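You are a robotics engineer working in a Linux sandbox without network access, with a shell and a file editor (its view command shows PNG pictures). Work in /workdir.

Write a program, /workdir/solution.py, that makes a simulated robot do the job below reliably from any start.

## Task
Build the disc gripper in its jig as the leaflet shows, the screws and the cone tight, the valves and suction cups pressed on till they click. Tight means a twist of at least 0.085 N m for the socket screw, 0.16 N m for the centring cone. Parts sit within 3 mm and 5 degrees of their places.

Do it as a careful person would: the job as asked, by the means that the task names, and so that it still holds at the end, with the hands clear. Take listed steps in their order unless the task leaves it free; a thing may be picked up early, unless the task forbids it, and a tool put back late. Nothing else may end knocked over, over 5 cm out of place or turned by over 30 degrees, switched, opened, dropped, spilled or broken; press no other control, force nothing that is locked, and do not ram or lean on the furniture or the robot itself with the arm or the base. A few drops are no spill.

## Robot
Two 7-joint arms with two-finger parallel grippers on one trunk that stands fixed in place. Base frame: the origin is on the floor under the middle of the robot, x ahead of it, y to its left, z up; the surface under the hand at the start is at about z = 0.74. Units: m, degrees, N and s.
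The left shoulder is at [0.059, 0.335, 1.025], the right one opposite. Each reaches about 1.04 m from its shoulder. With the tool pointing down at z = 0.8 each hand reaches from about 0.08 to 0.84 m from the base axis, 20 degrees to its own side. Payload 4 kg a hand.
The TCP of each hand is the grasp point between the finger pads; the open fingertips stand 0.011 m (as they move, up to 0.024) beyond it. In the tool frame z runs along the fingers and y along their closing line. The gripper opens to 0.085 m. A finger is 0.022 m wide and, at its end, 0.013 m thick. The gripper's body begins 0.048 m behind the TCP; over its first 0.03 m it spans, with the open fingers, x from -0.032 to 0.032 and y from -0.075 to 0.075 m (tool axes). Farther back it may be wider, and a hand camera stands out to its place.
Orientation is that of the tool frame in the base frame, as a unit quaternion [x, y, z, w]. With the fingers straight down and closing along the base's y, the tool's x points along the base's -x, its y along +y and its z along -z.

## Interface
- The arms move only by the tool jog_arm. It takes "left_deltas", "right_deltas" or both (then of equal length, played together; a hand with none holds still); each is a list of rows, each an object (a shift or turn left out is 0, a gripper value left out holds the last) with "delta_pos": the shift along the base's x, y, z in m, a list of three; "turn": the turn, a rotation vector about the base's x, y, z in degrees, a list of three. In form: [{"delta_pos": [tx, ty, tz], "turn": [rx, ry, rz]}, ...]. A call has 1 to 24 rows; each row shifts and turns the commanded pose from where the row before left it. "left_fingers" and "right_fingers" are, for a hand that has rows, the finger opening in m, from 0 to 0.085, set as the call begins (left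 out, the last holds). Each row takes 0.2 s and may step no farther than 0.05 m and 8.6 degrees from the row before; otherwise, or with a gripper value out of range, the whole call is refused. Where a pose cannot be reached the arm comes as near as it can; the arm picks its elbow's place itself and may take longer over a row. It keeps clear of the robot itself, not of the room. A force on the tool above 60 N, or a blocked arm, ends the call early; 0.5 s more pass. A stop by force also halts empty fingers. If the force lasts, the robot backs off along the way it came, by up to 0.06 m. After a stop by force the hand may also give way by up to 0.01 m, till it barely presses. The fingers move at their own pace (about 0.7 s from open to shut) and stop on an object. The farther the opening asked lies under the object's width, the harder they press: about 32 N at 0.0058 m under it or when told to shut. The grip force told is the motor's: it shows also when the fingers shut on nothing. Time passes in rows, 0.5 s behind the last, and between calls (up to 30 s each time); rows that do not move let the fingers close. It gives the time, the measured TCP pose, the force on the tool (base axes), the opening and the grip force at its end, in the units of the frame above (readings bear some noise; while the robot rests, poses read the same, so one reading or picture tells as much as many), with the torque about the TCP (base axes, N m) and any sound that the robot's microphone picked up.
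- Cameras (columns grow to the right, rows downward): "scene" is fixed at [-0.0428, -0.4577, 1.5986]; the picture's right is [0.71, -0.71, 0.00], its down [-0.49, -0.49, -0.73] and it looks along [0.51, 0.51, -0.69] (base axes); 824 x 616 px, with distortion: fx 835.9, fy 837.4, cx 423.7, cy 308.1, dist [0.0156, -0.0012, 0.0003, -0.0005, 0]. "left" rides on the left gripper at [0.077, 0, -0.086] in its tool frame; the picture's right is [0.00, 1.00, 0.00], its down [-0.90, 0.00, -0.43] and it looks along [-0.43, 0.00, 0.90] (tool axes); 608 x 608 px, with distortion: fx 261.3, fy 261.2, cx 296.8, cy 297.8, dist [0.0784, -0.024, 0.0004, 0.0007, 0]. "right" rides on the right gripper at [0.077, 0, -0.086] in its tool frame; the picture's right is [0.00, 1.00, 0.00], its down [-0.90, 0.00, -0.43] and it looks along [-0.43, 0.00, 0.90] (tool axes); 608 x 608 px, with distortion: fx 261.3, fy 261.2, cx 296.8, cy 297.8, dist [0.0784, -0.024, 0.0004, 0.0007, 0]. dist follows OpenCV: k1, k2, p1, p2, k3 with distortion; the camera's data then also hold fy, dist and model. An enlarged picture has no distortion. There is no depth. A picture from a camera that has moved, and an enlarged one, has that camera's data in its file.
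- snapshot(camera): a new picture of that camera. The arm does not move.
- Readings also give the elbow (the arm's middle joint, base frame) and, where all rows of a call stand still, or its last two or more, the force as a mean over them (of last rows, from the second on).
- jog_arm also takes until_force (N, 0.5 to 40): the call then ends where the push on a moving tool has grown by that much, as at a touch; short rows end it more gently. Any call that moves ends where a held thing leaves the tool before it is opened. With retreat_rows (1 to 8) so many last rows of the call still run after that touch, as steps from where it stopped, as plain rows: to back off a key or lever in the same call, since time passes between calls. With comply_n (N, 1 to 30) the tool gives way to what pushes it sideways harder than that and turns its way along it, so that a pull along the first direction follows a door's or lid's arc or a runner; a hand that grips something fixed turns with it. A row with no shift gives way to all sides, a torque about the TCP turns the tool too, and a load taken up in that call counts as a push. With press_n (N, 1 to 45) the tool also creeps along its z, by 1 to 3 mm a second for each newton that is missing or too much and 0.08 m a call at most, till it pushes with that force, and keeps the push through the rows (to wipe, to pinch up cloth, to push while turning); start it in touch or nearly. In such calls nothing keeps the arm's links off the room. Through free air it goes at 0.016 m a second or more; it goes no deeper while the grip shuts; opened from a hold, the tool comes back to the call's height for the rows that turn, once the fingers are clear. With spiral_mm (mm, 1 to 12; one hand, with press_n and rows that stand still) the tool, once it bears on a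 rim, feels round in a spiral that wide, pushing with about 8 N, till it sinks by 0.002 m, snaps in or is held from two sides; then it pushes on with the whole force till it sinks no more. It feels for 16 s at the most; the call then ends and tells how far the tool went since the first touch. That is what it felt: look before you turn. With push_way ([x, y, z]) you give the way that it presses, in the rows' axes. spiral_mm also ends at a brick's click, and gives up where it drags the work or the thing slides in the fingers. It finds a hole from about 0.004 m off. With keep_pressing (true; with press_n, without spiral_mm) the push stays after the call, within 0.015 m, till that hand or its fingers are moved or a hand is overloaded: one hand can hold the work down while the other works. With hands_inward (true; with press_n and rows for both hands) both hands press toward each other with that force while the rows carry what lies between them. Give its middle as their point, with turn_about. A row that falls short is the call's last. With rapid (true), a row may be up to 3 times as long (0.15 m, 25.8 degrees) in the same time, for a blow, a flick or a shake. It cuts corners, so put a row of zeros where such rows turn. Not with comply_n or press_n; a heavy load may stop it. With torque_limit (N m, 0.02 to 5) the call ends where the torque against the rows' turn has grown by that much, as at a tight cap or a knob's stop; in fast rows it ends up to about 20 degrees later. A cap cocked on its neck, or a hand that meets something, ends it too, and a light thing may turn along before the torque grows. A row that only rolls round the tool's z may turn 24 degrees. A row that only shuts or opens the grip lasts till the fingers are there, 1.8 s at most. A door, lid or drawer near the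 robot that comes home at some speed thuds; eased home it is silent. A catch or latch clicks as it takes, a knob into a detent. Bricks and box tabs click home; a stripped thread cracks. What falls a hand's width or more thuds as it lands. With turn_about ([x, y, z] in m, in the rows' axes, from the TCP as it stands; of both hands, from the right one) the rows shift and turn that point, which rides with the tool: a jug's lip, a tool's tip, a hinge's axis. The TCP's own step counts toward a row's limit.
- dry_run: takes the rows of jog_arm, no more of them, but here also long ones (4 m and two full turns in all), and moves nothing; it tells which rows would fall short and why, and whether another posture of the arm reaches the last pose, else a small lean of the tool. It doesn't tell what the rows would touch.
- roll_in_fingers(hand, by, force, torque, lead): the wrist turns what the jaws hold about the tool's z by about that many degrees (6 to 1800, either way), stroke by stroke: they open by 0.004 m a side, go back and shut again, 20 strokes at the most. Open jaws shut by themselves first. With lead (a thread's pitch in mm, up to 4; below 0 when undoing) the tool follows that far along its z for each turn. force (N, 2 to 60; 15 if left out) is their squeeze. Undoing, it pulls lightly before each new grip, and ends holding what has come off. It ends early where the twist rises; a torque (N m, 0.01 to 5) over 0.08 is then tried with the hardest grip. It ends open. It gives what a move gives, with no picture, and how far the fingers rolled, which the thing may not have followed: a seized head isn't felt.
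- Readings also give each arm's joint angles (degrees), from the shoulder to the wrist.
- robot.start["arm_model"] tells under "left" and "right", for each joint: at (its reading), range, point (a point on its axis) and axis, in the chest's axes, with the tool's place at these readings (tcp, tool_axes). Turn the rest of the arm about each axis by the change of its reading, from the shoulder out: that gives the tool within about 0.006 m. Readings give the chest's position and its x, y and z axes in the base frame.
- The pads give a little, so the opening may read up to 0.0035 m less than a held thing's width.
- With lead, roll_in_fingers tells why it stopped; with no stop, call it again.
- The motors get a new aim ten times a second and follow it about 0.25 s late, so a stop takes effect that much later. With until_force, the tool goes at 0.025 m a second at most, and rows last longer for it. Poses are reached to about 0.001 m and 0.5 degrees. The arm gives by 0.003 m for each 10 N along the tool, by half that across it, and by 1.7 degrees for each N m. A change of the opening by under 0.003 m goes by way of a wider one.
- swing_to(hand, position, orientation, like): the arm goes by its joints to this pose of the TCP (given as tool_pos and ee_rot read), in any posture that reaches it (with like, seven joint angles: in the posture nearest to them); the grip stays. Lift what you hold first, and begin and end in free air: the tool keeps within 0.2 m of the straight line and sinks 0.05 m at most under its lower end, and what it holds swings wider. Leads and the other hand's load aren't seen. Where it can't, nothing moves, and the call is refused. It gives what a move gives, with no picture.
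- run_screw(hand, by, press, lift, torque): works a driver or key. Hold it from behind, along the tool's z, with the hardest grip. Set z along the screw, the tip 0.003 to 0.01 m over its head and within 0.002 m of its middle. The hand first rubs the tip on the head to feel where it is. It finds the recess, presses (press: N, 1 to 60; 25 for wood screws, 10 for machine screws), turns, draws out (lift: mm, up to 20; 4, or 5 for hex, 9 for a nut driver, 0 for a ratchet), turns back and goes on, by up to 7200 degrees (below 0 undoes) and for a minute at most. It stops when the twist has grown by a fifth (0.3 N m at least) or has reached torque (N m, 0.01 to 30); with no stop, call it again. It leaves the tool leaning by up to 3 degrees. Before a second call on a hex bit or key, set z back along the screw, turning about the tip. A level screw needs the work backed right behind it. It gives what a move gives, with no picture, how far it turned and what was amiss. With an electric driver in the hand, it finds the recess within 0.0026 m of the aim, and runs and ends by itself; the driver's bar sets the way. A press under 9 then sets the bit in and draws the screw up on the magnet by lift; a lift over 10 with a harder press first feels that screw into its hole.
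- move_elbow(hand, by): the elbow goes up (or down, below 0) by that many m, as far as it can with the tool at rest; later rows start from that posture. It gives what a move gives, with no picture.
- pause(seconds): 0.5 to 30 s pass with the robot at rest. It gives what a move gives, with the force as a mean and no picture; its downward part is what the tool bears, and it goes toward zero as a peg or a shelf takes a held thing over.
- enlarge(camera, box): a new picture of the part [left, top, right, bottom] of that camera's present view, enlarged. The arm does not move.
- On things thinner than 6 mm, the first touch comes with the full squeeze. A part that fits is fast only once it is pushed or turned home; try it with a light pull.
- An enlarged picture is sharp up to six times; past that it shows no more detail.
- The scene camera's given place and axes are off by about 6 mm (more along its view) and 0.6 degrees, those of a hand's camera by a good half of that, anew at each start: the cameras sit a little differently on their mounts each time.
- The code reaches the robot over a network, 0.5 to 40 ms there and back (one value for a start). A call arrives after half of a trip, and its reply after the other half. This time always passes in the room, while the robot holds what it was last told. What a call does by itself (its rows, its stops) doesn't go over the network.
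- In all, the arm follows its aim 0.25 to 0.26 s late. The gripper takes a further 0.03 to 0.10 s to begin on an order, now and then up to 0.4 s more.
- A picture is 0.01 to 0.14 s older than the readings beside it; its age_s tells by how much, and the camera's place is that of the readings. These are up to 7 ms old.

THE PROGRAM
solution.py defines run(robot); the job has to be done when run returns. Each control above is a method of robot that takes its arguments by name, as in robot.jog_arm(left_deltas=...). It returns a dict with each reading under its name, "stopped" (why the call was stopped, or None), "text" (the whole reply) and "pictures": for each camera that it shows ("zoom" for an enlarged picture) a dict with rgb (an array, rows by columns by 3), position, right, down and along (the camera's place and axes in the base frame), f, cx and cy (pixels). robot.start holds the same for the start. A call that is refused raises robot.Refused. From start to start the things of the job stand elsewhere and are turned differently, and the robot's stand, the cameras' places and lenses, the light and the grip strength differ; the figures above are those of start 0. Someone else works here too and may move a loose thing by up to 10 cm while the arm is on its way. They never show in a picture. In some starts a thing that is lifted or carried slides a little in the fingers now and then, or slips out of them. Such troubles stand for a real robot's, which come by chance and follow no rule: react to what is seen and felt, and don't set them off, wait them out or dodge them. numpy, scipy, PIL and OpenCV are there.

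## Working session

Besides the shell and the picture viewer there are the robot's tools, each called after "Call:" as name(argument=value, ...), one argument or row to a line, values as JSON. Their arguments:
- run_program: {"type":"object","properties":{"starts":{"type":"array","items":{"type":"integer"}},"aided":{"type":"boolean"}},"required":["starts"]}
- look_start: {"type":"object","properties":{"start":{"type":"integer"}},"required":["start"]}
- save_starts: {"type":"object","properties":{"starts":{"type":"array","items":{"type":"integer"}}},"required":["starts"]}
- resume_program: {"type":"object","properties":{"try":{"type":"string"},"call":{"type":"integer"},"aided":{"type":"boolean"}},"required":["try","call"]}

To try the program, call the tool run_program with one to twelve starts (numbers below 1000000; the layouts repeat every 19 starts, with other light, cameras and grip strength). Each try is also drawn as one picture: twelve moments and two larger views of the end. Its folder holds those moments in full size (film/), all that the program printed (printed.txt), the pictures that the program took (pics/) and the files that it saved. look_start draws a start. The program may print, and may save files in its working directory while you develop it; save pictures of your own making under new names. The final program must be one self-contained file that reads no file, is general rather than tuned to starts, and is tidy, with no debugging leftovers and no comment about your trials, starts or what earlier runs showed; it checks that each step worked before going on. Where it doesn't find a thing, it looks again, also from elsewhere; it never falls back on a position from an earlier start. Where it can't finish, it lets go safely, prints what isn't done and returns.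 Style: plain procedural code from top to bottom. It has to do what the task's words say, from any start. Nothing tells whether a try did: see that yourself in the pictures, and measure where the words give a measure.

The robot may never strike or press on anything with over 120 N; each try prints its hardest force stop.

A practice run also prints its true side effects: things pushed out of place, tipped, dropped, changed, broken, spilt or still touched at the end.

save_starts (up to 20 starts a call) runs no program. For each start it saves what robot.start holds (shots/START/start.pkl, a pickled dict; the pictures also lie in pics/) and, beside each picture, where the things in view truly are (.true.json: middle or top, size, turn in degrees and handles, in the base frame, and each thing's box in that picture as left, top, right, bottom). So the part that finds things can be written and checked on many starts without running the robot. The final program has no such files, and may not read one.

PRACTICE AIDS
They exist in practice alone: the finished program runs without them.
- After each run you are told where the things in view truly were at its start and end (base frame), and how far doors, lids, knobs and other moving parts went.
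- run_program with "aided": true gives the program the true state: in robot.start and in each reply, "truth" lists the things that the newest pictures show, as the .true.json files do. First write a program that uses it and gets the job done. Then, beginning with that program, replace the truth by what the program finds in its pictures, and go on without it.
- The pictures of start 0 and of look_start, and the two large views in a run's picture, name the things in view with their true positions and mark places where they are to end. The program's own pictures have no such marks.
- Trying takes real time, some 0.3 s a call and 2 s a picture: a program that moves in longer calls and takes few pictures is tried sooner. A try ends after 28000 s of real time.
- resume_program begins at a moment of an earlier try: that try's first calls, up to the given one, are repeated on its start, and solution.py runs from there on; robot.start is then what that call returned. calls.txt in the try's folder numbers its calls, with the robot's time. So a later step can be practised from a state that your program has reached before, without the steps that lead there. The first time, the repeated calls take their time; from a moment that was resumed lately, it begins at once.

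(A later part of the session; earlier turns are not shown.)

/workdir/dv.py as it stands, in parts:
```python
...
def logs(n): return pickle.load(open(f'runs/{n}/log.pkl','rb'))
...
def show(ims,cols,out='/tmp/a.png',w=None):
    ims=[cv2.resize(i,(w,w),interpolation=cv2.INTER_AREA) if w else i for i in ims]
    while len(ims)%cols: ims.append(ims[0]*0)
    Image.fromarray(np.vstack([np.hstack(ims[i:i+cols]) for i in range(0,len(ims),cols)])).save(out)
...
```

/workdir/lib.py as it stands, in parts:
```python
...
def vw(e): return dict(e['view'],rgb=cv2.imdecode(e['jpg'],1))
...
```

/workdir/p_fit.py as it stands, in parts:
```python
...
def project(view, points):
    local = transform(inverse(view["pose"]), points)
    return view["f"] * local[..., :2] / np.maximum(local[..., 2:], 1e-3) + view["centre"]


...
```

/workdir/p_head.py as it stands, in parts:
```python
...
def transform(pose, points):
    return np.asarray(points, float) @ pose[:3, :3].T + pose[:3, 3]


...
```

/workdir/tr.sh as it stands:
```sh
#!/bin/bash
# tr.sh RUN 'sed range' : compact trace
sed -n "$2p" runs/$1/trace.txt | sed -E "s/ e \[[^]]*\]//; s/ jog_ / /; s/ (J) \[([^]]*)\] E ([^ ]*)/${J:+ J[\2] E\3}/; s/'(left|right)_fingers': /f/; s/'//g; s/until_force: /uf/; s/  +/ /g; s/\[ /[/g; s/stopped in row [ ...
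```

```bash
cd /workdir && cat p_draw.py p_fit.py
```

```text
# ---------------------------------------------------------------- drawings of the parts (mm)

def stencil(polygon):
    """A raster of the polygon's inside, for quick tests of what a solid hides."""
    polygon = np.asarray(polygon, float)
    cell = max(0.1, np.ptp(polygon, axis=0).max() / 600)
    low = polygon.min(0) - 3 * cell
    width, height = (np.ptp(polygon, axis=0) / cell).astype(int) + 7
    mask = np.zeros((height, width), np.uint8)
    cv2.fillPoly(mask, [np.round((polygon - low) / cell).astype(np.int32)], 1)
    return cv2.erode(mask, np.ones((5, 5), np.uint8)) > 0, low, cell


def lathe(profile, at=(0, 0), rings=None):
    """A turned solid from (radius, z) points, bottom up; rings lists the points that show as edges."""
    profile = np.array(profile, float)
    section = np.vstack([profile, profile[::-1] * [-1, 1]])
    return {"profile": profile, "at": np.array(at, float), "stencil": stencil(section),
            "rings": profile if rings is None else profile[list(rings)]}


def prism(corners, bottom, top, edges="top bottom sides"):
    return {"corners": np.array(corners, float), "bottom": bottom, "top": top, "edges": edges,
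            "stencil": stencil(corners)}


def oblong(size_x, size_y, at=(0, 0)):
    return np.array([(1, 1), (-1, 1), (-1, -1), (1, -1)]) * [size_x / 2, size_y / 2] + at


def hole(radius, z, at=(0, 0)):
    return {"rings": np.array([(radius, z)], float), "at": np.array(at, float)}


def pocket(corners, z):
    return {"corners": np.array(corners, float), "bottom": z, "top": z, "edges": "top"}


def spokes(radius, first=0, count=4):
    angles = np.radians(first + np.arange(count) * 360 / count)
    return radius * np.stack([np.cos(angles), np.sin(angles)], 1)


def peg(radius, bottom, top, at, chamfer=1.0):
    return lathe([(radius, bottom), (radius, top - chamfer), (radius - chamfer, top)], at, rings=[2])


def strokes(*ends, pieces=1):
    """Straight edges, each of which counts at least as many times as it has pieces."""
    marks = [np.linspace(a, b, pieces + 1) for a, b in ends]
    return {"lines": [line for points in marks for line in zip(points, points[1:])]}


def rounded_box(size, middle, radius):
    """A box with rounded edges, of which only the outline shows."""
    signs = np.array([(x, y, z) for x in (-1, 1) for y in (-1, 1) for z in (-1, 1)])
    bulges = radius * unit(np.array([(x, y, z) for x in (0, 1) for y in (0, 1) for z in (0, 1)][1:], float))
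    return {"hull": (signs[:, None] * (np.array(size) / 2 - radius + bulges)).reshape(-1, 3) + middle}


def slices_of(drawing, spacing):
    """Level outlines that together fill the drawing's solids."""
    slices = []
    for shape in drawing:
        if "profile" in shape:
            for a, b in zip(shape["profile"], shape["profile"][1:]):
                slices += [np.c_[shape["at"] + spokes(radius, 0, 16), np.full(16, z)]
                           for radius, z in np.linspace(a, b, int(abs(b[1] - a[1]) / spacing) + 2)]
        elif "stencil" in shape:
            outline = np.vstack([np.linspace(a, b, int(np.linalg.norm(b - a) / 5) + 1, endpoint=False)
                                 for a, b in zip(shape["corners"], np.roll(shape["corners"], -1, 0))])
            levels = np.linspace(shape["bottom"], shape["top"], int((shape["top"] - shape["bottom"]) / spacing) + 2)
            slices += [np.c_[outline, np.full(len(outline), z)] for z in levels]
    return slices

# ---------------------------------------------------------------- fitting a drawing to a picture

def hidden_by(drawing, points, eye):
    """Which points (mm, in the drawing's frame) its solids hide from the eye."""
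    steps = np.r_[np.arange(0.6, 14, 0.6), np.arange(14, 60, 1.5), np.arange(60, 280, 5)]
    probes = points[:, None] + unit(eye - points)[:, None] * steps[:, None]
    hidden = np.zeros(len(points), bool)
    for shape in drawing:
        if "stencil" not in shape:
            continue
        if "profile" in shape:
            flat = np.stack([np.linalg.norm(probes[..., :2] - shape["at"], axis=-1), probes[..., 2]], -1)
            level = True
        else:
            flat = probes[..., :2]
            level = (probes[..., 2] > shape["bottom"] + 0.15) & (probes[..., 2] < shape["top"] - 0.15)
        mask, low, cell = shape["stencil"]
        index = np.clip(np.round((flat - low) / cell).astype(int), 0, np.array(mask.shape[::-1]) - 1)
        hidden |= (mask[index[..., 1], index[..., 0]] & level).any(1)
    return hidden


def edges_of(drawing, eye, spacing):
    """Points and directions (mm) along the drawing's creases and along its outlines as seen from the eye."""
    points, ways, lines = [], [], []
    for shape in drawing:
        lines += shape.get("lines", [])
        for radius, z in shape.get("rings", []):
            around = spokes(1.0, 3, max(16, int(2 * np.pi * radius / spacing)))
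            points.append(np.c_[shape["at"] + radius * around, np.full(len(around), z)])
            ways.append(np.c_[-around[:, 1], around[:, 0], np.zeros(len(around))])
        if "profile" in shape:
            toward = eye[:2] - shape["at"]
            for (r0, z0), (r1, z1) in zip(shape["profile"][:-1], shape["profile"][1:]):
                if z1 - z0 < 1.5:
                    continue
                grazing = (r0 + (r1 - r0) / (z1 - z0) * (eye[2] - z0)) / (np.linalg.norm(toward) + 1e-9)
                for side in (-1, 1) if abs(grazing) < 1 else ():
                    angle = np.arctan2(toward[1], toward[0]) + side * np.arccos(grazing)
                    out = np.array([np.cos(angle), np.sin(angle)])
                    lines.append((np.r_[shape["at"] + r0 * out, z0], np.r_[shape["at"] + r1 * out, z1]))
        if "hull" in shape:
            rays = unit(shape["hull"] - eye)
            flat = rays @ np.linalg.svd(rays.mean(0, keepdims=True))[2].T
            rim = shape["hull"][cv2.convexHull(np.float32(flat[:, 1:] / flat[:, :1]), returnPoints=False).ravel()]
            lines += zip(rim, np.roll(rim, 1, 0))
        if "corners" in shape:
            for a, b in zip(shape["corners"], np.roll(shape["corners"], 1, 0)):
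                for level in ("top", "bottom"):
                    if level in shape["edges"]:
                        lines.append((np.r_[a, shape[level]], np.r_[b, shape[level]]))
                if "sides" in shape["edges"]:
                    lines.append((np.r_[a, shape["bottom"]], np.r_[a, shape["top"]]))
    for a, b in lines:
        count = max(1, int(np.linalg.norm(b - a) / spacing))
        points.append(a + np.outer((np.arange(count) + 0.5) / count, b - a))
        ways.append(np.tile(unit(b - a), (count, 1)))
    return np.vstack(points), np.vstack(ways)


def project(view, points):
    local = transform(inverse(view["pose"]), points)
    return view["f"] * local[..., :2] / np.maximum(local[..., 2:], 1e-3) + view["centre"]


def ray_to_height(view, pixels, z):
    flat = (np.asarray(pixels, float) - view["centre"]) / view["f"]
    rays = np.concatenate([flat, np.ones_like(flat[..., :1])], -1) @ view["pose"][:3, :3].T
    return view["pose"][:3, 3] + rays * (z - view["pose"][2, 3]) / np.minimum(rays[..., 2:], -1e-3)


def in_picture(view, pixels, border=3):
    return ((pixels > border) & (pixels < np.array(view["rgb"].shape[1::-1]) - 1 - border)).all(-1)


def seen_edges(view, drawing, pose, others, spacing):
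    """The drawing's edge points and directions (m, own frame) that should show in the view."""
    eye = view["pose"][:3, 3]
    local_eye = transform(inverse(pose), eye) / MM
    points, ways = edges_of(drawing, local_eye, spacing)
    placed = transform(pose, points * MM)
    keep = in_picture(view, project(view, placed))
    keep[keep] = ~hidden_by(drawing, points[keep], local_eye)
    for other, other_pose in others:
        back = inverse(other_pose)
        keep[keep] = ~hidden_by(other, transform(back, placed[keep]) / MM, transform(back, eye) / MM)
    return points[keep] * MM, ways[keep]


def pixels_and_normals(view, pose, points, ways):
    pixels = project(view, transform(pose, points))
    along = unit(project(view, transform(pose, points + 0.1 * MM * ways)) - pixels)
    return pixels, np.stack([-along[:, 1], along[:, 0]], 1)


def slopes_of(rgb, blur):
    """Colour gradients across and down the picture, relative to the brightness nearby."""
    smooth = cv2.GaussianBlur(rgb.astype(np.float32), (0, 0), blur)
    level = cv2.GaussianBlur(smooth.mean(2), (0, 0), 8 * blur)[..., None] + 20
    return [cv2.Sobel(smooth, cv2.CV_32F, *order) * (blur / 8) / level for order in ((1, 0), (0, 1))]


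def edge_maps(view, shrink):
    """For twelve directions, how much each place of the shrunk picture looks like an edge across it."""
    small = cv2.resize(view["rgb"], None, fx=1 / shrink, fy=1 / shrink, interpolation=cv2.INTER_AREA)
    across, down = slopes_of(small, 0.9)
    strengths = [np.linalg.norm(across * np.cos(a) + down * np.sin(a), axis=2) for a in np.arange(12) * np.pi / 12]
    strengths = np.array([s / (s + 0.04) for s in strengths])
    return strengths - np.roll(strengths, 6, 0)


def search(view, drawing, poses, reach, others=(), level=True):
    """The best match among the poses, each slid by up to reach (level, or square to the view)."""
    sketch = seen_edges(view, drawing, poses[0], (), 3.0)[0]
    if not len(sketch):
        return poses[0]
    middle = transform(poses[0], sketch.mean(0))
    depth = transform(inverse(view["pose"]), middle)[2]
    per_mm = view["f"] * MM / depth
    shrink = max(1, int(round(per_mm * 0.4)))
    span = int(reach / MM * per_mm / shrink) + 1
    maps = np.pad(edge_maps(view, shrink), ((0, 0), (span, span), (span, span)))
    best = (-np.inf, poses[0], np.zeros(2))
    for pose in poses:
        points, ways = seen_edges(view, drawing, pose, others, min(4.0 * shrink / per_mm, len(sketch) / 100))
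        pixels, normals = pixels_and_normals(view, pose, points, ways)
        bins = np.round(np.arctan2(normals[:, 1], normals[:, 0]) / np.pi * 12).astype(int) % 12
        votes = np.zeros((2 * span + 1, 2 * span + 1), np.float32)
        for direction, (u, v) in zip(bins, ((pixels + 0.5) / shrink).astype(int)):
            window = maps[direction, v:v + 2 * span + 1, u:u + 2 * span + 1]
            if window.shape == votes.shape:
                votes += window
        votes /= len(points) + 10
        if votes.max() > best[0]:
            v, u = np.unravel_index(votes.argmax(), votes.shape)
            best = (votes.max(), pose, np.array([u - span, v - span], float) * shrink)
    _, pose, slide = best
    if level:
        return shifted(pose, ray_to_height(view, project(view, middle) + slide, middle[2]) - middle)
    return shifted(pose, view["pose"][:3, :2] @ slide * depth / view["f"])


def refine(view, drawing, pose, spread, others=(), prior=None):
    """Draws the pose onto the picture's edges. spread is how far its six values may lie from the prior.

    Gives the pose and the share of the expected edges that were found in place.
    """
    if "slopes" not in view:
        view["slopes"] = slopes_of(view["rgb"], 1.2)
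    prior = pose if prior is None else prior
    spread = np.asarray(spread, float)
    per_mm = view["f"] * MM / np.linalg.norm(pose[:3, 3] - view["pose"][:3, 3])
    share = 0.0
    for stage, width in enumerate((max(4.0, 0.9 * per_mm), max(3.0, 0.55 * per_mm), 3.0, 2.5, 2.5)):
        if stage in (0, 2):
            points, ways = seen_edges(view, drawing, pose, others, max(0.4, 4.0 / per_mm))
        if len(points) < 12:
            return pose, 0.0
        pixels, normals = pixels_and_normals(view, pose, points, ways)
        offsets = np.arange(-int(2 * width), int(2 * width) + 1) * 0.75
        line = (pixels[:, None] + normals[:, None] * offsets[:, None]).astype(np.float32)
        across, down = (cv2.remap(s, line[..., 0], line[..., 1], cv2.INTER_LINEAR) for s in view["slopes"])
        nu, nv = normals[:, 0, None, None], normals[:, 1, None, None]
        strength = np.linalg.norm(across * nu + down * nv, axis=2)
        askew = np.linalg.norm(down * nu - across * nv, axis=2)
        inner = strength[:, 1:-1]
        peaks = (inner >= strength[:, :-2]) & (inner > strength[:, 2:]) & (inner > 1.5 * askew[:, 1:-1])
        worth = peaks * inner / (inner + 0.03)
        pick = np.argmax(worth * np.exp(-0.5 * (offsets[1:-1] / width) ** 2), 1)
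        rows = np.arange(len(points))
        before, at, after = strength[rows, pick], strength[rows, pick + 1], strength[rows, pick + 2]
        found = offsets[pick + 1] + 0.375 * np.clip((after - before) / (2 * at - before - after + 1e-9), -1, 1)
        worth = worth[rows, pick]
        steps = np.diag([1e-5] * 3 + [0.01] * 3)
        moves = np.stack([((project(view, transform(nudged(pose, s), points)) - pixels) * normals).sum(1) / s.sum()
                          for s in steps], 1) * spread
        start, change = difference(pose, prior) / spread, np.zeros(6)
        for _ in range(6):
            weights = 0.3 * worth / (1 + ((found - moves @ change) / (0.3 * width)) ** 2) ** 2
            normal = moves.T @ (moves * weights[:, None]) + np.eye(6)
            change = np.linalg.solve(normal, moves.T @ (weights * found) - start)
        pose = nudged(pose, change * spread)
        share = np.mean((worth > 0.2) & (np.abs(found - moves @ change) < max(1.3, 0.2 * per_mm)))
    return pose, share


def refine_from_round(view, drawing, pose, step, spread, others=()):
    """The best of the fits that begin at the pose and a step to each side of it, for things with close edges."""
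    starts = [pose @ pose_of([x * step, y * step, 0]) for x, y in product((0, -1, 1), repeat=2)]
    return max((refine(view, drawing, start, spread, others) for start in starts), key=lambda fit: fit[1])


def silhouette(view, slices, pose, bare=0):
    """A picture of what the slices cover: 1 where they are tinted and 2 where they are bare."""
    picture = np.zeros(view["rgb"].shape[:2], np.uint8)
    pixels = np.round(project(view, transform(pose, np.vstack(slices) * MM)) * 16).astype(np.int32)
    outlines = np.split(pixels, np.cumsum([len(outline) for outline in slices[:-1]]))
    heights = np.array([outline[0, 2] for outline in slices]) * MM
    for index in np.argsort(-np.abs(heights - transform(inverse(pose), view["pose"][:3, 3])[2])):
        cv2.fillPoly(picture, [outlines[index]], 2 if heights[index] < bare else 1, shift=4)
    return picture


def shrunk(view, size):
    scale = size / len(view["rgb"])
    return {"rgb": cv2.resize(view["rgb"], (size, size), interpolation=cv2.INTER_AREA), "pose": view["pose"],
            "f": view["f"] * scale, "centre": (view["centre"] + 0.5) * scale - 0.5}


def tints_of(rgb, pixel_size, shown=True):
    """Where the picture shows the green mat, and where it shows each other tint.

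    Black is what is much darker than all round it and, unlike a shadow, no wider than a screw.
    """
    red, green, blue = np.moveaxis(np.log(rgb + 6.0), -1, 0)
    greenness, warmth = green - (red + blue) / 2, red - blue
    mat = shown & (greenness > 0.09) & (warmth < 0.4)
    if mat.any():
        warmth = warmth - np.median(warmth[mat])
        mat = shown & (greenness > 0.58 * np.median(greenness[mat])) & (np.abs(warmth) < 0.35)
    grey = np.hypot(2 * greenness, warmth - 0.05) < 0.42
    tint = np.select([grey, warmth < 0, greenness < -0.16 * warmth], ["grey", "blue", "red"], "orange")
    tints = {name: shown & ~mat & (tint == name) for name in ("grey", "blue", "red", "orange")}
    brightness = rgb.mean(2)
    around = ndimage.grey_closing(brightness, round(0.018 / pixel_size) | 1)
    return mat, {**tints, "black": shown & (brightness < 0.62 * np.minimum(around, np.median(brightness[mat | ~mat.any()])))}
```

```bash
cd /workdir && cat lib.py sv.py; sed -n 365,385p p_job.py; for r in runs/03[0-5]* runs/02*; do [ -f $r/trace.txt ] && awk -v r=$r '/CHECKPOINT/{k=$2} /^  depth/{ if(k=="spring") {gsub(/[\[\]]/," "); printf "%s ", $4}} /^  grip spring/{gsub(/[\[\]]/," "); printf "(g%s) ", $12} END{print r}' $r/trace.txt; done | grep -v '^runs' | tail -50
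```

```text
import pickle,sys,time,glob
from PIL import Image
for f in "p_head.py p_draw.py p_parts.py p_fit.py p_arm.py p_plan.py p_scan.py p_job.py".split(): exec(open(f).read())
exec(open('dv.py').read().split("exec(open(f).read())\n")[1])
def vw(e): return dict(e['view'],rgb=cv2.imdecode(e['jpg'],1))
def job_at(L,i):
    e=L[i]; g=[x for x in L if x['tag']=='ground'][0]
    hs=[SimpleNamespace(side=s,sign=n,shoulder=np.array([.06,.33*n,1.025]),mount=CAMERA_MOUNT,pose=p,opening=o,part=None,grip=None,width=0,missed=[]) for (s,n),(p,o) in zip((('left',1),('right',-1)),e['hands'])]
    j=SimpleNamespace(things=[Thing(KINDS[n],p,mounted=m) for n,p,m in e['things']],hands=hs,wall=g['wall'],ground=np.unpackbits(g['ground']).reshape(BENCH.shape[:2])>0,mishaps=0,duds=[],dice=np.random.default_rng(0))
    return j
# sv.py RUN:i RUN:j ... : show logged views with overlay
exec(open('lib.py').read())
ims=[]; C={}
for a in sys.argv[1:]:
    if ':' in a: r,a=a.split(':'); L=C.setdefault(r,None) or logs(r); C[r]=L
    e=L[int(a)]; v=vw(e); o=[]
    if 'hand' in e and 'pose' in e: o=[(KINDS[n].drawing,p) for n,p in e['things'] if np.linalg.norm(p[:2,3]-e['pose'][:2,3])<.13]+[(hand_shapes(e['opening']),e['hand'])]
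    im=overlay(v,[(KEY_TIP if e['tag']=='tip' else SCREW_HEAD if e['tag']=='head' else KINDS[e['kind']].drawing,e['pose'])] if 'pose' in e else [],others=o); cv2.putText(im,f"{r[4:]}:{a} {e['tag']}",(3,20),0,.7,(255,255,0),2); ims.append(im)
c=min(len(ims),3 if len(ims)<7 else 4); show(ims,c,w=450 if c==3 else 340 if c==4 else 600)

def empty_hands(job):
    for hand in job.hands:
        if hand.part:
            put_down(job, hand)


def stands_badly(job, part):
    """Whether the part has fallen over, lies on the work, or stands where the finished work would shut it in."""
    if part.level > TABLE or not is_standing(part):
        return True
    kind, work = part.kind, finished_work(job)
    if kind.name in ("block", "plate") or np.linalg.norm(work - part.pose[:3, 3], axis=1).min() > 0.12:
        return False
    poses = [grasp for lean in LEANS for grasp in grasps(kind, part.pose, lean)]
    points = np.vstack([surroundings(job, part), work])
    return not any(choice.room > 0.002 for choice in choices(job, part, poses, kind.width, points))


def tidy_up(job):
    for _ in range(20):
(g28.2) -4. (g26.8) -4. (g27.6) -2.7 (g27.3) -3. runs/030_start58
(g29.3) 17.2 (g29.2) 20.7 (g29.7) -3.8 (g26.1) -6.8 (g31.) -3.9 (g29.5) 1. runs/030_start59
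(g30.8) -2.7 (g28.7) 13.6 (g27.1) -1.4 (g28.5) -2.7 (g28.6) -4. runs/030_start60
(g28.) -0.2 (g29.7) -2. (g28.8) 17.3 (g28.6) -4. (g30.4) -4. runs/030_start62
(g31.9) -2.1 (g28.5) 15.9 (g29.) -4. (g32.1) -4. (g30.2) -1.4 runs/030_start63
(g28.3) -4. (g28.) -4.9 (g31.2) -7.1 (g27.6) -3.6 runs/030_start64
(g27.6) -4. (g29.4) 0.6 (g30.5) -4. (g38.8) (g28.9) -4. runs/030_start66
(g38.6) 22.6 (g29.2) -2.1 (g33.2) -4. (g29.8) -1.3 runs/035_start69
(g30.9) -4. (g29.) 1.6 (g27.5) -4. (g27.7) 1. runs/035_start71
(g28.4) -12.4 (g28.4) -1.8 (g27.2) -7.5 (g26.8) 0.1 runs/035_start72
(g28.3) -3.9 (g32.9) -3.9 (g28.6) -4. (g28.1) 2.9 runs/035_start73
(g31.) -4. (g32.2) (g28.4) -0.8 (g28.) -3.9 (g31.5) -1.9 runs/035_start74
(g32.8) (g29.2) (g29.4) (g27.3) (g32.4) (g30.1) (g31.) (g27.1) (g26.9) (g30.2) runs/020_start16
(g25.5) (g33.) -2.5 (g32.8) (g34.9) -4. (g31.9) (g30.2) 1. (g29.7) (g27.5) 0.6 runs/024_start7
(g32.1) (g32.7) -0.2 (g31.1) (g28.8) -3.4 (g29.2) (g27.9) -1. (g28.6) (g25.3) -3.5 runs/025_start41
(g26.6) (g30.9) 22. (g33.9) 18.5 (g29.3) 22.7 (g24.8) 24. (g25.4) 22.6 (g28.1) 21.9 (g27.8) 28.1 runs/028_start61
(g32.5) -4. (g31.3) -4. (g29.6) -2. (g28.8) -5.9 runs/028_start63
(g28.6) 0.9 (g28.1) -0.9 (g33.1) -4. runs/028_start66
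(g28.5) -1.5 (g26.7) -4. (g29.2) -7.6 (g27.4) -1.2 runs/028_start67
(g27.6) -2.3 (g30.5) -4. (g33.1) -9.4 (g26.9) 21.4 (g25.) 1.3 runs/028_start68
```

```bash
cd /workdir && for r in 030_start59 030_start60 030_start62 030_start63 028_start68 035_start69; do echo == $r; awk '/CHECKPOINT/{k=$2} k=="spring"{print NR": "$0}' runs/$r/trace.txt | grep -E -B3 -A5 'depth \[.* (1[0-9]|2[0-9])\.[0-9]? ' | sed -E "s/ e \[[^]]*\]//; s/ jog_ / /; s/ (J) \[([^]]*)\] E ([^ ]*)//; s/'//g;s/  +/ /g" | cut -c1-170; done
```

```text
== 030_start59
518: #461 1252.4 r {until_force: 4} [415.4 -77.4 869.3] y-225 F [-0.6, 0.5, 0.8] T [-0.02, 0.0, 0.02] o 0.014 23.4 [stopped in row 6 (right hand): TOUCH]
519: #462 1259.3 r {press_n: 8, spiral_mm: 4} [412.5 -75.3 855.5] y-225 F [1.1, -1.8, 2.2] T [-0.11, -0.02, -0.02] o 0.0135 24.2 [the right tool went since the first touc
520: !! TROUBLE the spring does not go in
521: depth [-1.5 2.8 17.2 -0.6 0.2 -0.3]
522: #463 1261.2 r [413. -73.7 900.4] y-225 F [0.6, 0.1, 0.3] T [0.0, -0.01, 0.0] o 0.0135 23.8 
523: #464 1266.8 r [376.9 -4. 839. ] y-42 F [-1.3, 0.4, -0.3] T [-0.01, -0.01, 0.0] o 0.0135 23.7 
524: #465 1268.9 r [372.4 5.7 795.6] y-15 F [-0.6, -0.4, 0.2] T [-0.01, 0.01, 0.0] o 0.0135 23.9 
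525: #466 1272.8 r {until_force: 4} [372.2 5.3 768.6] y-15 F [-0.8, 1.1, 0.9] T [-0.03, 0.03, -0.02] o 0.0135 23.9 [stopped in row 17 (right hand): TOUCH]
526: #467 1274.5 r {right_fingers: 0.0217} [372.2 5.3 768.6] y-15 F [0.0, 1.0, -0.3] T [0.0, 0.01, -0.01] o 0.0217 0.1 
--
543: #483 1313.8 l {until_force: 4} [519.3 -77.2 869.4] y15 F [1.0, -0.9, 2.0] T [0.04, -0.01, 0.05] o 0.0131 23.8 [stopped in row 8 (left hand): TOUCH]
544: #484 1324.1 l {press_n: 8, spiral_mm: 4} [524.5 -84.1 860.5] y15 F [0.1, -1.0, 2.0] T [0.01, -0.02, 0.02] o 0.0131 23.2 [the left tool went since the first touch: [0
545: !! TROUBLE the spring does not go in
546: depth [ 5.2 -6.9 20.7 -0. -0.5 0. ]
547: #485 1326.0 l [525.6 -83.4 905.2] y15 F [0.3, -0.8, 0.5] T [-0.01, -0.01, -0.04] o 0.0131 24.1 
548: #486 1329.7 l [374.2 89.2 795.5] y15 F [0.4, -0.3, 0.0] T [-0.02, 0.02, 0.02] o 0.0131 24.4 
549: #487 1333.5 l {until_force: 4} [372.9 90. 768.2] y15 F [0.5, 0.3, -0.3] T [0.02, -0.02, 0.0] o 0.0131 23.9 [stopped in row 16 (left hand): TOUCH]
550: #488 1335.4 l {left_fingers: 0.0217} [372.9 90. 768.2] y15 F [0.8, 0.9, 0.4] T [0.0, 0.03, -0.01] o 0.0218 0.0 
551: #489 1337.2 l [372.3 89.6 813.3] y15 F [-1.1, 0.2, -0.1] T [0.0, 0.01, 0.03] o 0.0218 0.1 
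== 030_start60
541: #478 1292.2 r {until_force: 4} [619.8 -26.9 868.9] y16 F [-0.3, -0.4, 1.2] T [0.0, 0.01, -0.03] o 0.0142 25.3 [stopped in row 8 (right hand): TOUCH]
542: #479 1301.0 r {press_n: 8, spiral_mm: 4} [625.1 -22.6 854.9] y16 F [-0.6, -0.8, 1.7] T [-0.05, 0.06, -0.02] o 0.0137 24.6 [the right tool went since the first touch:
543: !! TROUBLE the spring does not go in
544: depth [ 5.3 4.3 13.6 -0.4 -0.2 -0.1]
545: #480 1302.9 r [625.1 -22.2 899.3] y16 F [-0.7, -0.9, 0.0] T [0.03, -0.02, 0.02] o 0.0137 24.4 
546: #481 1306.2 r [472.3 52.9 795.9] y-15 F [-0.4, -0.2, -0.7] T [0.03, -0.05, -0.01] o 0.0137 24.8 
547: #482 1310.3 r {until_force: 4} [472.9 52.3 767.3] y-15 F [0.4, -0.5, 0.3] T [0.01, 0.04, -0.02] o 0.0137 24.3 [stopped in row 18 (right hand): TOUCH]
548: #483 1312.0 r {right_fingers: 0.0217} [472.9 52.3 767.3] y-15 F [-0.5, -0.4, -0.4] T [0.0, 0.02, 0.0] o 0.0219 0.0 
549: #484 1313.7 r [473.5 52.8 812.9] y-15 F [0.1, 1.3, 1.4] T [0.02, -0.01, -0.02] o 0.0219 0.1 
== 030_start62
528: #468 1300.7 l {until_force: 4} [620.1 67.7 866.2] y-15 F [0.7, 0.6, 1.3] T [0.03, -0.01, 0.0] o 0.0139 25.1 [stopped in row 10 (left hand): TOUCH]
529: #469 1307.5 l {press_n: 8, spiral_mm: 4} [621.7 68.3 858.8] y-15 F [-2.4, 1.2, 0.1] T [0.03, 0.12, 0.01] o 0.0137 25.2 [the left tool went since the first touch: [0.
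530: !! TROUBLE the spring does not go in
531: depth [ 1.6 0.6 17.3 -0.6 -0.2 -0.3]
532: #470 1309.5 l [622.5 67.4 904.2] y-15 F [0.4, -0.5, -0.2] T [-0.02, 0.01, 0.0] o 0.0137 25.0 
533: #471 1312.4 l [573.7 -33.1 794.6] y30 F [-0.4, 0.9, 0.2] T [-0.03, -0.03, 0.02] o 0.0137 24.6 
534: #472 1316.3 l {until_force: 4} [572.4 -32.6 768.6] y30 F [0.5, 0.6, 1.2] T [0.02, -0.04, 0.03] o 0.0137 24.8 [stopped in row 17 (left hand): TOUCH]
535: #473 1318.2 l {left_fingers: 0.0217} [572.4 -32.6 768.6] y30 F [0.1, 0.1, -0.1] T [0.05, 0.0, 0.02] o 0.0216 0.0 
536: #474 1320.0 l [572. -33.1 813. ] y30 F [-0.3, -0.2, 0.4] T [0.02, -0.04, 0.02] o 0.0216 0.0 
== 030_start63
483: #430 1197.3 r {until_force: 4} [520.8 73.5 868.6] y15 F [-0.4, -0.8, 0.6] T [0.01, 0.0, 0.01] o 0.0139 36.8 [stopped in row 9 (right hand): TOUCH]
484: #431 1205.1 r {press_n: 8, spiral_mm: 4} [521.3 68. 859.9] y15 F [0.2, -0.5, 2.2] T [-0.01, 0.0, 0.01] o 0.0139 36.8 [the right tool went since the first touch: [-0.
485: !! TROUBLE the spring does not go in
486: depth [ 0.5 -5.5 15.9 0.5 -0.4 0.1]
487: #432 1207.1 r [520.6 68. 904.5] y15 F [0.1, 0.4, 0.5] T [-0.01, 0.03, -0.03] o 0.0139 36.9 
488: #433 1212.5 r [ 370.4 -112.9 798.8] y15 F [0.2, -0.1, -0.3] T [0.03, -0.02, 0.0] o 0.0139 37.1 
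489: #434 1216.7 r {until_force: 4} [ 372.8 -112.6 770. ] y15 F [-0.4, 0.8, 0.5] T [0.01, 0.03, 0.0] o 0.0139 36.8 [stopped in row 18 (right hand): TOUCH]
490: #435 1218.4 r {right_fingers: 0.0217} [ 372.8 -112.6 770. ] y15 F [0.5, -0.4, 0.1] T [-0.02, -0.02, -0.01] o 0.0222 0.0 
491: #436 1220.2 r [ 373.8 -112.4 814.5] y15 F [0.6, 0.1, 0.3] T [-0.04, 0.01, -0.01] o 0.0222 0.0 
== 028_start68
503: #449 1229.8 l {until_force: 4} [416.7 17.6 869.2] y15 F [-0.9, 0.6, 1.8] T [0.01, 0.01, 0.01] o 0.0139 44.8 [stopped in row 6 (left hand): TOUCH]
504: #450 1236.3 l {press_n: 8, spiral_mm: 4} [419.5 18.5 856.9] y15 F [1.2, 2.2, 2.3] T [0.07, -0.07, 0.0] o 0.0139 44.3 [the left tool went since the first touch: [0.00
505: !! TROUBLE the spring does not go in
506: depth [ 2.8 0.9 21.4 0.3 -0.8 0.1]
507: #451 1238.2 l [418.9 18.3 901.3] y15 F [-0.8, 0.7, -0.7] T [0.04, 0.0, -0.01] o 0.0138 44.6 
508: #452 1239.8 l [465.1 30.3 890.5] y15 F [-0.2, -0.5, 0.1] T [-0.02, -0.01, -0.02] o 0.0138 45.1 
509: grip spring 114 [-0.3 -0.7 -0.7 0.6 -1.4 -0. ] [-1.3 -0.5 25. ] 0.72 
510: measure plate 115 [-1.1 -0.2 0.7 0. -0.1 0.4] [468.4 69.6 804.1] 0.93 
511: #455 1245.8 l [416.6 17.4 872.2] y15 F [0.5, -0.4, -0.1] T [0.03, -0.03, 0.0] o 0.0138 45.1 
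== 035_start69
483: measure plate 107 [-1.1 1.5 -1.1 0.1 -0. 0.2] [567. 20.3 802.1] 0.93 
484: #434 1213.0 r [619.9 -31. 880.9] y-29 F [-0.5, -0.2, 0.8] T [0.0, -0.03, 0.0] o 0.0131 37.7 
485: #435 1215.6 r {until_force: 4} [619.9 -31. 866.5] y-29 F [-0.3, -0.7, 1.7] T [0.02, -0.01, -0.01] o 0.0131 37.8 [stopped in row 10 (right hand): TOUCH]
486: depth [ 0. -0. 22.6 -0. -0. 0. ]
487: #436 1217.3 r {right_fingers: 0.0217} [619.9 -31. 866.5] y-29 F [-0.3, 0.2, 0.8] T [0.0, 0.01, 0.01] o 0.0211 0.0 
488: #437 1219.1 r [620.4 -31.4 912.3] y-29 F [0.2, 0.4, 0.2] T [0.01, -0.03, 0.01] o 0.0213 0.1 
489: measure spring 108 [-3.8 -3.1 1.2 -0. 0. -0. ] [620. -31.3 810.3] 0.15 UNSEEN
490: #439 1222.1 r [620.3 -31.4 927.3] y-79 F [-1.1, 0.1, -0.6] T [-0.01, -0.03, -0.01] o 0.0213 0.0 
491: measure plate 109 [ 1.3 -0.2 0.2 0.1 0. -1.2] [568.3 20.1 802.3] 0.92 
```

```bash
cd /workdir && for r in 030_start59 030_start60 030_start62 030_start63 028_start68 028_start61; do echo == $r; awk '/CHECKPOINT/{k=$2} k=="spring"{print}' runs/$r/trace.txt | grep spiral | sed -E "s/.*grasp//; s/.* o 0/o 0/" | cut -c1-500; done
```

```text
== 030_start59
o 0.0135 24.2 ['the right tool went since the first touch: [-0.003, 0.0027, -0.0116]', 'stopped in row 3 (right hand): it sank and bears again, or is held from two sides; the commanded pose is now the measured one']
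o 0.0131 23.2 ['the left tool went since the first touch: [0.0033, -0.0048, -0.0058]', 'stopped in row 3 (left hand): it sank and bears again, or is held from two sides; the commanded pose is now the measured one']
o 0.0141 24.2 ['the right tool went since the first touch: [-0.0001, -0.0013, -0.0318]', 'stopped in row 3 (right hand): it sank and bears again, or is held from two sides; the commanded pose is now the measured one']
o 0.0134 23.5 ['the left tool went since the first touch: [-0.0054, 0.0033, -0.0056]']
== 030_start60
o 0.0137 24.6 ['the right tool went since the first touch: [0.0033, 0.0023, -0.0127]', 'stopped in row 3 (right hand): it sank and bears again, or is held from two sides; the commanded pose is now the measured one']
== 030_start62
o 0.0137 25.2 ['the left tool went since the first touch: [0.0014, 0.0015, -0.0072]', 'stopped in row 3 (left hand): it sank and bears again, or is held from two sides; the commanded pose is now the measured one']
== 030_start63
o 0.0139 36.8 ['the right tool went since the first touch: [-0.0009, -0.0054, -0.0065]', 'stopped in row 3 (right hand): it sank and bears again, or is held from two sides; the commanded pose is now the measured one']
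== 028_start68
o 0.0134 44.7 ['the right tool went since the first touch: [0.0018, 0.0, -0.0302]', 'stopped in row 3 (right hand): it sank and bears again, or is held from two sides; the commanded pose is now the measured one']
o 0.013 44.4 ['the left tool went since the first touch: [-0.0012, 0.0023, -0.003]']
o 0.0139 44.3 ['the left tool went since the first touch: [0.0043, 0.0028, -0.0106]', 'stopped in row 3 (left hand): it sank and bears again, or is held from two sides; the commanded pose is now the measured one']
o 0.0138 45.2 ['the left tool went since the first touch: [0.0045, 0.0028, -0.0306]', 'stopped in row 3 (left hand): it sank and bears again, or is held from two sides; the commanded pose is now the measured one']
== 028_start61
o 0.0131 21.1 ['the left tool went since the first touch: [0.0048, -0.0076, -0.0067]', 'stopped in row 3 (left hand): it sank and bears again, or is held from two sides; the commanded pose is now the measured one']
o 0.0131 21.0 ['the left tool went since the first touch: [0.003, -0.0063, -0.006]', 'stopped in row 3 (left hand): it sank and bears again, or is held from two sides; the commanded pose is now the measured one']
o 0.0131 21.0 ['the left tool went since the first touch: [-0.0064, -0.0029, -0.0086]', 'stopped in row 3 (left hand): it sank and bears again, or is held from two sides; the commanded pose is now the measured one']
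o 0.0131 20.9 ['the left tool went since the first touch: [0.0061, -0.0027, -0.0054]', 'stopped in row 3 (left hand): it sank and bears again, or is held from two sides; the commanded pose is now the measured one']
o 0.0131 20.6 ['the left tool went since the first touch: [0.0007, 0.007, -0.0059]', 'stopped in row 3 (left hand): it sank and bears again, or is held from two sides; the commanded pose is now the measured one']
o 0.0131 20.7 ['the left tool went since the first touch: [-0.0037, -0.0087, -0.007]', 'stopped in row 3 (left hand): it sank and bears again, or is held from two sides; the commanded pose is now the measured one']
o 0.0131 20.6 ['the left tool went since the first touch: [0.0018, 0.0031, -0.003]']
```

```bash
cd /workdir && cat dv.py ra.py; W=170 ./tr.sh 035_start69 '470,497p'
```

```text
import pickle,sys,time,glob
from PIL import Image
for f in ['p_head.py','p_draw.py','p_fit.py']: exec(open(f).read())
np.set_printoptions(precision=2,suppress=True,linewidth=170)
MOUNT0=pose_of([0.0766,0,-0.0866],np.array([[0,1,0],[-.9026,0,-.4305],[-.4305,0,.9026]]).T)
def mkview(e,mount=MOUNT0):
    c=e['cam']; p,R=e['cmd'][e['h']]
    tool=pose_of(p+0.35*(np.array(e['rd'][e['h']+'_tool_pos'])-p),R)
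    return dict(rgb=c['rgb'],f=c['f'],centre=np.array([c['cx'],c['cy']]),pose=tool@mount,tool=tool)
def logs(n): return pickle.load(open(f'runs/{n}/log.pkl','rb'))
def overlay(v,items,scale=1,gamma=0.7,others=()):
    im=(255*(v['rgb']/255.)**gamma).astype(np.uint8)
    im=cv2.resize(im,None,fx=scale,fy=scale,interpolation=cv2.INTER_CUBIC)
    for d,p in items:
        pts,_=seen_edges(v,d,p,others,5/(v['f']*MM/np.linalg.norm(p[:3,3]-v['pose'][:3,3])))
        for u in (project(v,transform(p,pts))+0.5)*scale-0.5: cv2.circle(im,(int(u[0]*16),int(u[1]*16)),10,(255,0,255),-1,cv2.LINE_AA,4)
    return im
def show(ims,cols,out='/tmp/a.png',w=None):
    ims=[cv2.resize(i,(w,w),interpolation=cv2.INTER_AREA) if w else i for i in ims]
    while len(ims)%cols: ims.append(ims[0]*0)
    Image.fromarray(np.vstack([np.hstack(ims[i:i+cols]) for i in range(0,len(ims),cols)])).save(out)
def tri(obs):
    A=np.zeros((3,3));b=np.zeros(3)
    for v,uv in obs:
        d=unit(ray_to_height(v,uv,0)-v['pose'][:3,3]); M=np.eye(3)-np.outer(d,d); A+=M; b+=M@v['pose'][:3,3]
    return np.linalg.solve(A,b)
# ra.py KIND RUNprefix... : refit all lookout 'anyhow' entries of a kind; montage
exec(open('lib.py').read())
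import multiprocessing as mp
kind=sys.argv[1]; jobs=[]; C={}
for r in sum([sorted(glob.glob(f'runs/{a}*')) for a in sys.argv[2:]],[]):
    r=r[5:]; L=C[r]=logs(r); seen=[]
    for i,e in enumerate(L):
        if e['tag']=='a '+kind and 'hands' in e and any(x['tag']=='ground' for x in L):
            top=e['view']['pose'][2,3]>1.03
            if top or kind in('screw','cone'):
                p=np.r_[e['guess'][:2,3],top]
                if not any(np.linalg.norm(p-q)<.03 for q in seen): seen.append(p); jobs.append((r,i))
def f(a):
    r,i=a; L=C[r]; e=L[i]; j=job_at(L,i); v=vw(e); th,area=fit_anyhow(j,v,Thing(KINDS[kind],e['guess']),e['levels'])
    im=overlay(v,[(KINDS[kind].drawing,th.pose)]); c=project(v,middle_of(Thing(KINDS[kind],e['guess']))).astype(int); h=int(min(300,v['f']*size_in_view(KINDS[kind])/np.linalg.norm(th.pose[:3,3]-v['pose'][:3,3])*.9)); c=np.clip(c,h,608-h)
    im=cv2.resize(im[c[1]-h:c[1]+h,c[0]-h:c[0]+h],(190,190),interpolation=cv2.INTER_AREA); cv2.putText(im,f"{r[1:3]}/{r[9:]}:{i} t{lean_of(th.pose):.0f} a{area:.0f}",(2,14),0,.45,(255,255,0),1); return im
cv2.setNumThreads(1)
show(mp.Pool(2).map(f,jobs[:42]),7); print(len(jobs))sed: -e expression #1, char 9: extra characters after command
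```

```bash
cd /workdir && W=170 ./tr.sh 035_start69 470,497 ; cat > sp.py <<'E'
exec(open('lib.py').read())
ims=[]
for r in sorted(glob.glob('runs/035*')+glob.glob('runs/030*')):
    L=logs(r[5:])
    for i,e in enumerate(L):
        if e['tag']=='m spring' and e['guess'][2,3]>.79:
            v=vw(e); c=project(v,transform(e['guess'],[0,0,.012])).astype(int); h=130; c=np.clip(c,h,608-h)
            im=cv2.resize(v['rgb'][c[1]-h:c[1]+h,c[0]-h:c[0]+h],(170,170),interpolation=cv2.INTER_AREA); im=(255*(im/255.)**.7).astype(np.uint8); cv2.putText(im,f"{r[6:8]}/{r[14:]}:{i}",(2,14),0,.45,(255,255,0),1); ims.append(im)
print(len(ims)); show(ims[:56],8)
E
python3 sp.py
```

```text
#420 1180.2 l [400.2 529.8 979.4] y75 F [-0.6, 0.2, 0.6] o 0.0221 0.1 
#421 1183.4 r {f0.0267} [556.9 -295.3 813. ] y-30 F [-0.1, 0.3, 0.0] o 0.0268 0.1 
 measure spring 104 [3.6 1.5 -3.7 0. 0. -0. ] [559. -292.9 740. ] 0.73 
#423 1184.6 r [559. -292.9 813.1] y-30 F [0.3, -0.4, 0.0] o 0.0268 0.0 
#424 1186.9 r {uf6} [558.9 -293. 768. ] y-30 F [0.0, 1.3, -0.6] o 0.0268 0.1 
#425 1189.5 r {uf3} [559. -292.9 763.3] y-30 F [0.6, 0.3, 0.0] o 0.0268 0.0 [TOUCH]
#426 1190.2 r [558.9 -292.6 767.7] y-30 F [-0.1, 0.3, -1.1] o 0.0268 0.0 
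#427 1192.1 r {f0.0} [558.9 -292.6 767.7] y-30 F [0.6, -0.7, 0.4] o 0.0131 37.9 
#428 1194.1 r [559. -292.3 812.9] y-30 F [-0.9, 0.3, 0.5] o 0.0131 37.8 
#429 1198.5 r [665. -55.7 893.3] y-30 F [0.8, -0.1, 0.4] o 0.0131 37.5 
 grip spring 105 [0.1 0.2 5.6 -0.8 0.4 0. ] [-3.2 0.2 38.6] 0.71 
 measure plate 106 [-1.1 -2.1 0.9 -0. 0. 0.3] [568.2 18.8 803.2] 0.91 
#432 1206.2 r [620.9 -32.7 882.1] y-29 F [0.2, -0.2, 0.1] o 0.0131 38.1 
 measure plate 107 [-1.1 1.5 -1.1 0.1 -0. 0.2] [567. 20.3 802.1] 0.93 
#434 1213.0 r [619.9 -31. 880.9] y-29 F [-0.5, -0.2, 0.8] o 0.0131 37.7 
#435 1215.6 r {uf4} [619.9 -31. 866.5] y-29 F [-0.3, -0.7, 1.7] o 0.0131 37.8 [TOUCH]
 depth [0. -0. 22.6 -0. -0. 0. ]
#436 1217.3 r {f0.0217} [619.9 -31. 866.5] y-29 F [-0.3, 0.2, 0.8] o 0.0211 0.0 
#437 1219.1 r [620.4 -31.4 912.3] y-29 F [0.2, 0.4, 0.2] o 0.0213 0.1 
 measure spring 108 [-3.8 -3.1 1.2 -0. 0. -0. ] [620. -31.3 810.3] 0.15 UNSEEN
#439 1222.1 r [620.3 -31.4 927.3] y-79 F [-1.1, 0.1, -0.6] o 0.0213 0.0 
 measure plate 109 [1.3 -0.2 0.2 0.1 0. -1.2] [568.3 20.1 802.3] 0.92 
 measure spring 110 [0.2 -1.1 -2.1 -0. -0. 0. ] [620.3 -33. 810.4] 0.47 
== spring (left, 4.3, 4.3, 0) 1.7
#442 1235.0 r [400. -530.1 980.1] y-75 F [-0.1, 0.6, 0.5] o 0.0213 0.1 
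#443 1240.5 l {f0.0267} [430.9 -249.5 812.5] y-15 F [0.5, -0.8, -0.2] o 0.0262 0.0 
 measure spring 111 [2.4 -1.3 -2.4 -0. 0. 0. ] [431.9 -251.1 740. ] 0.72 
#445 1241.6 l [431.9 -251. 813. ] y-15 F [-0.2, 0.3, -0.2] o 0.0262 0.1 
50
```

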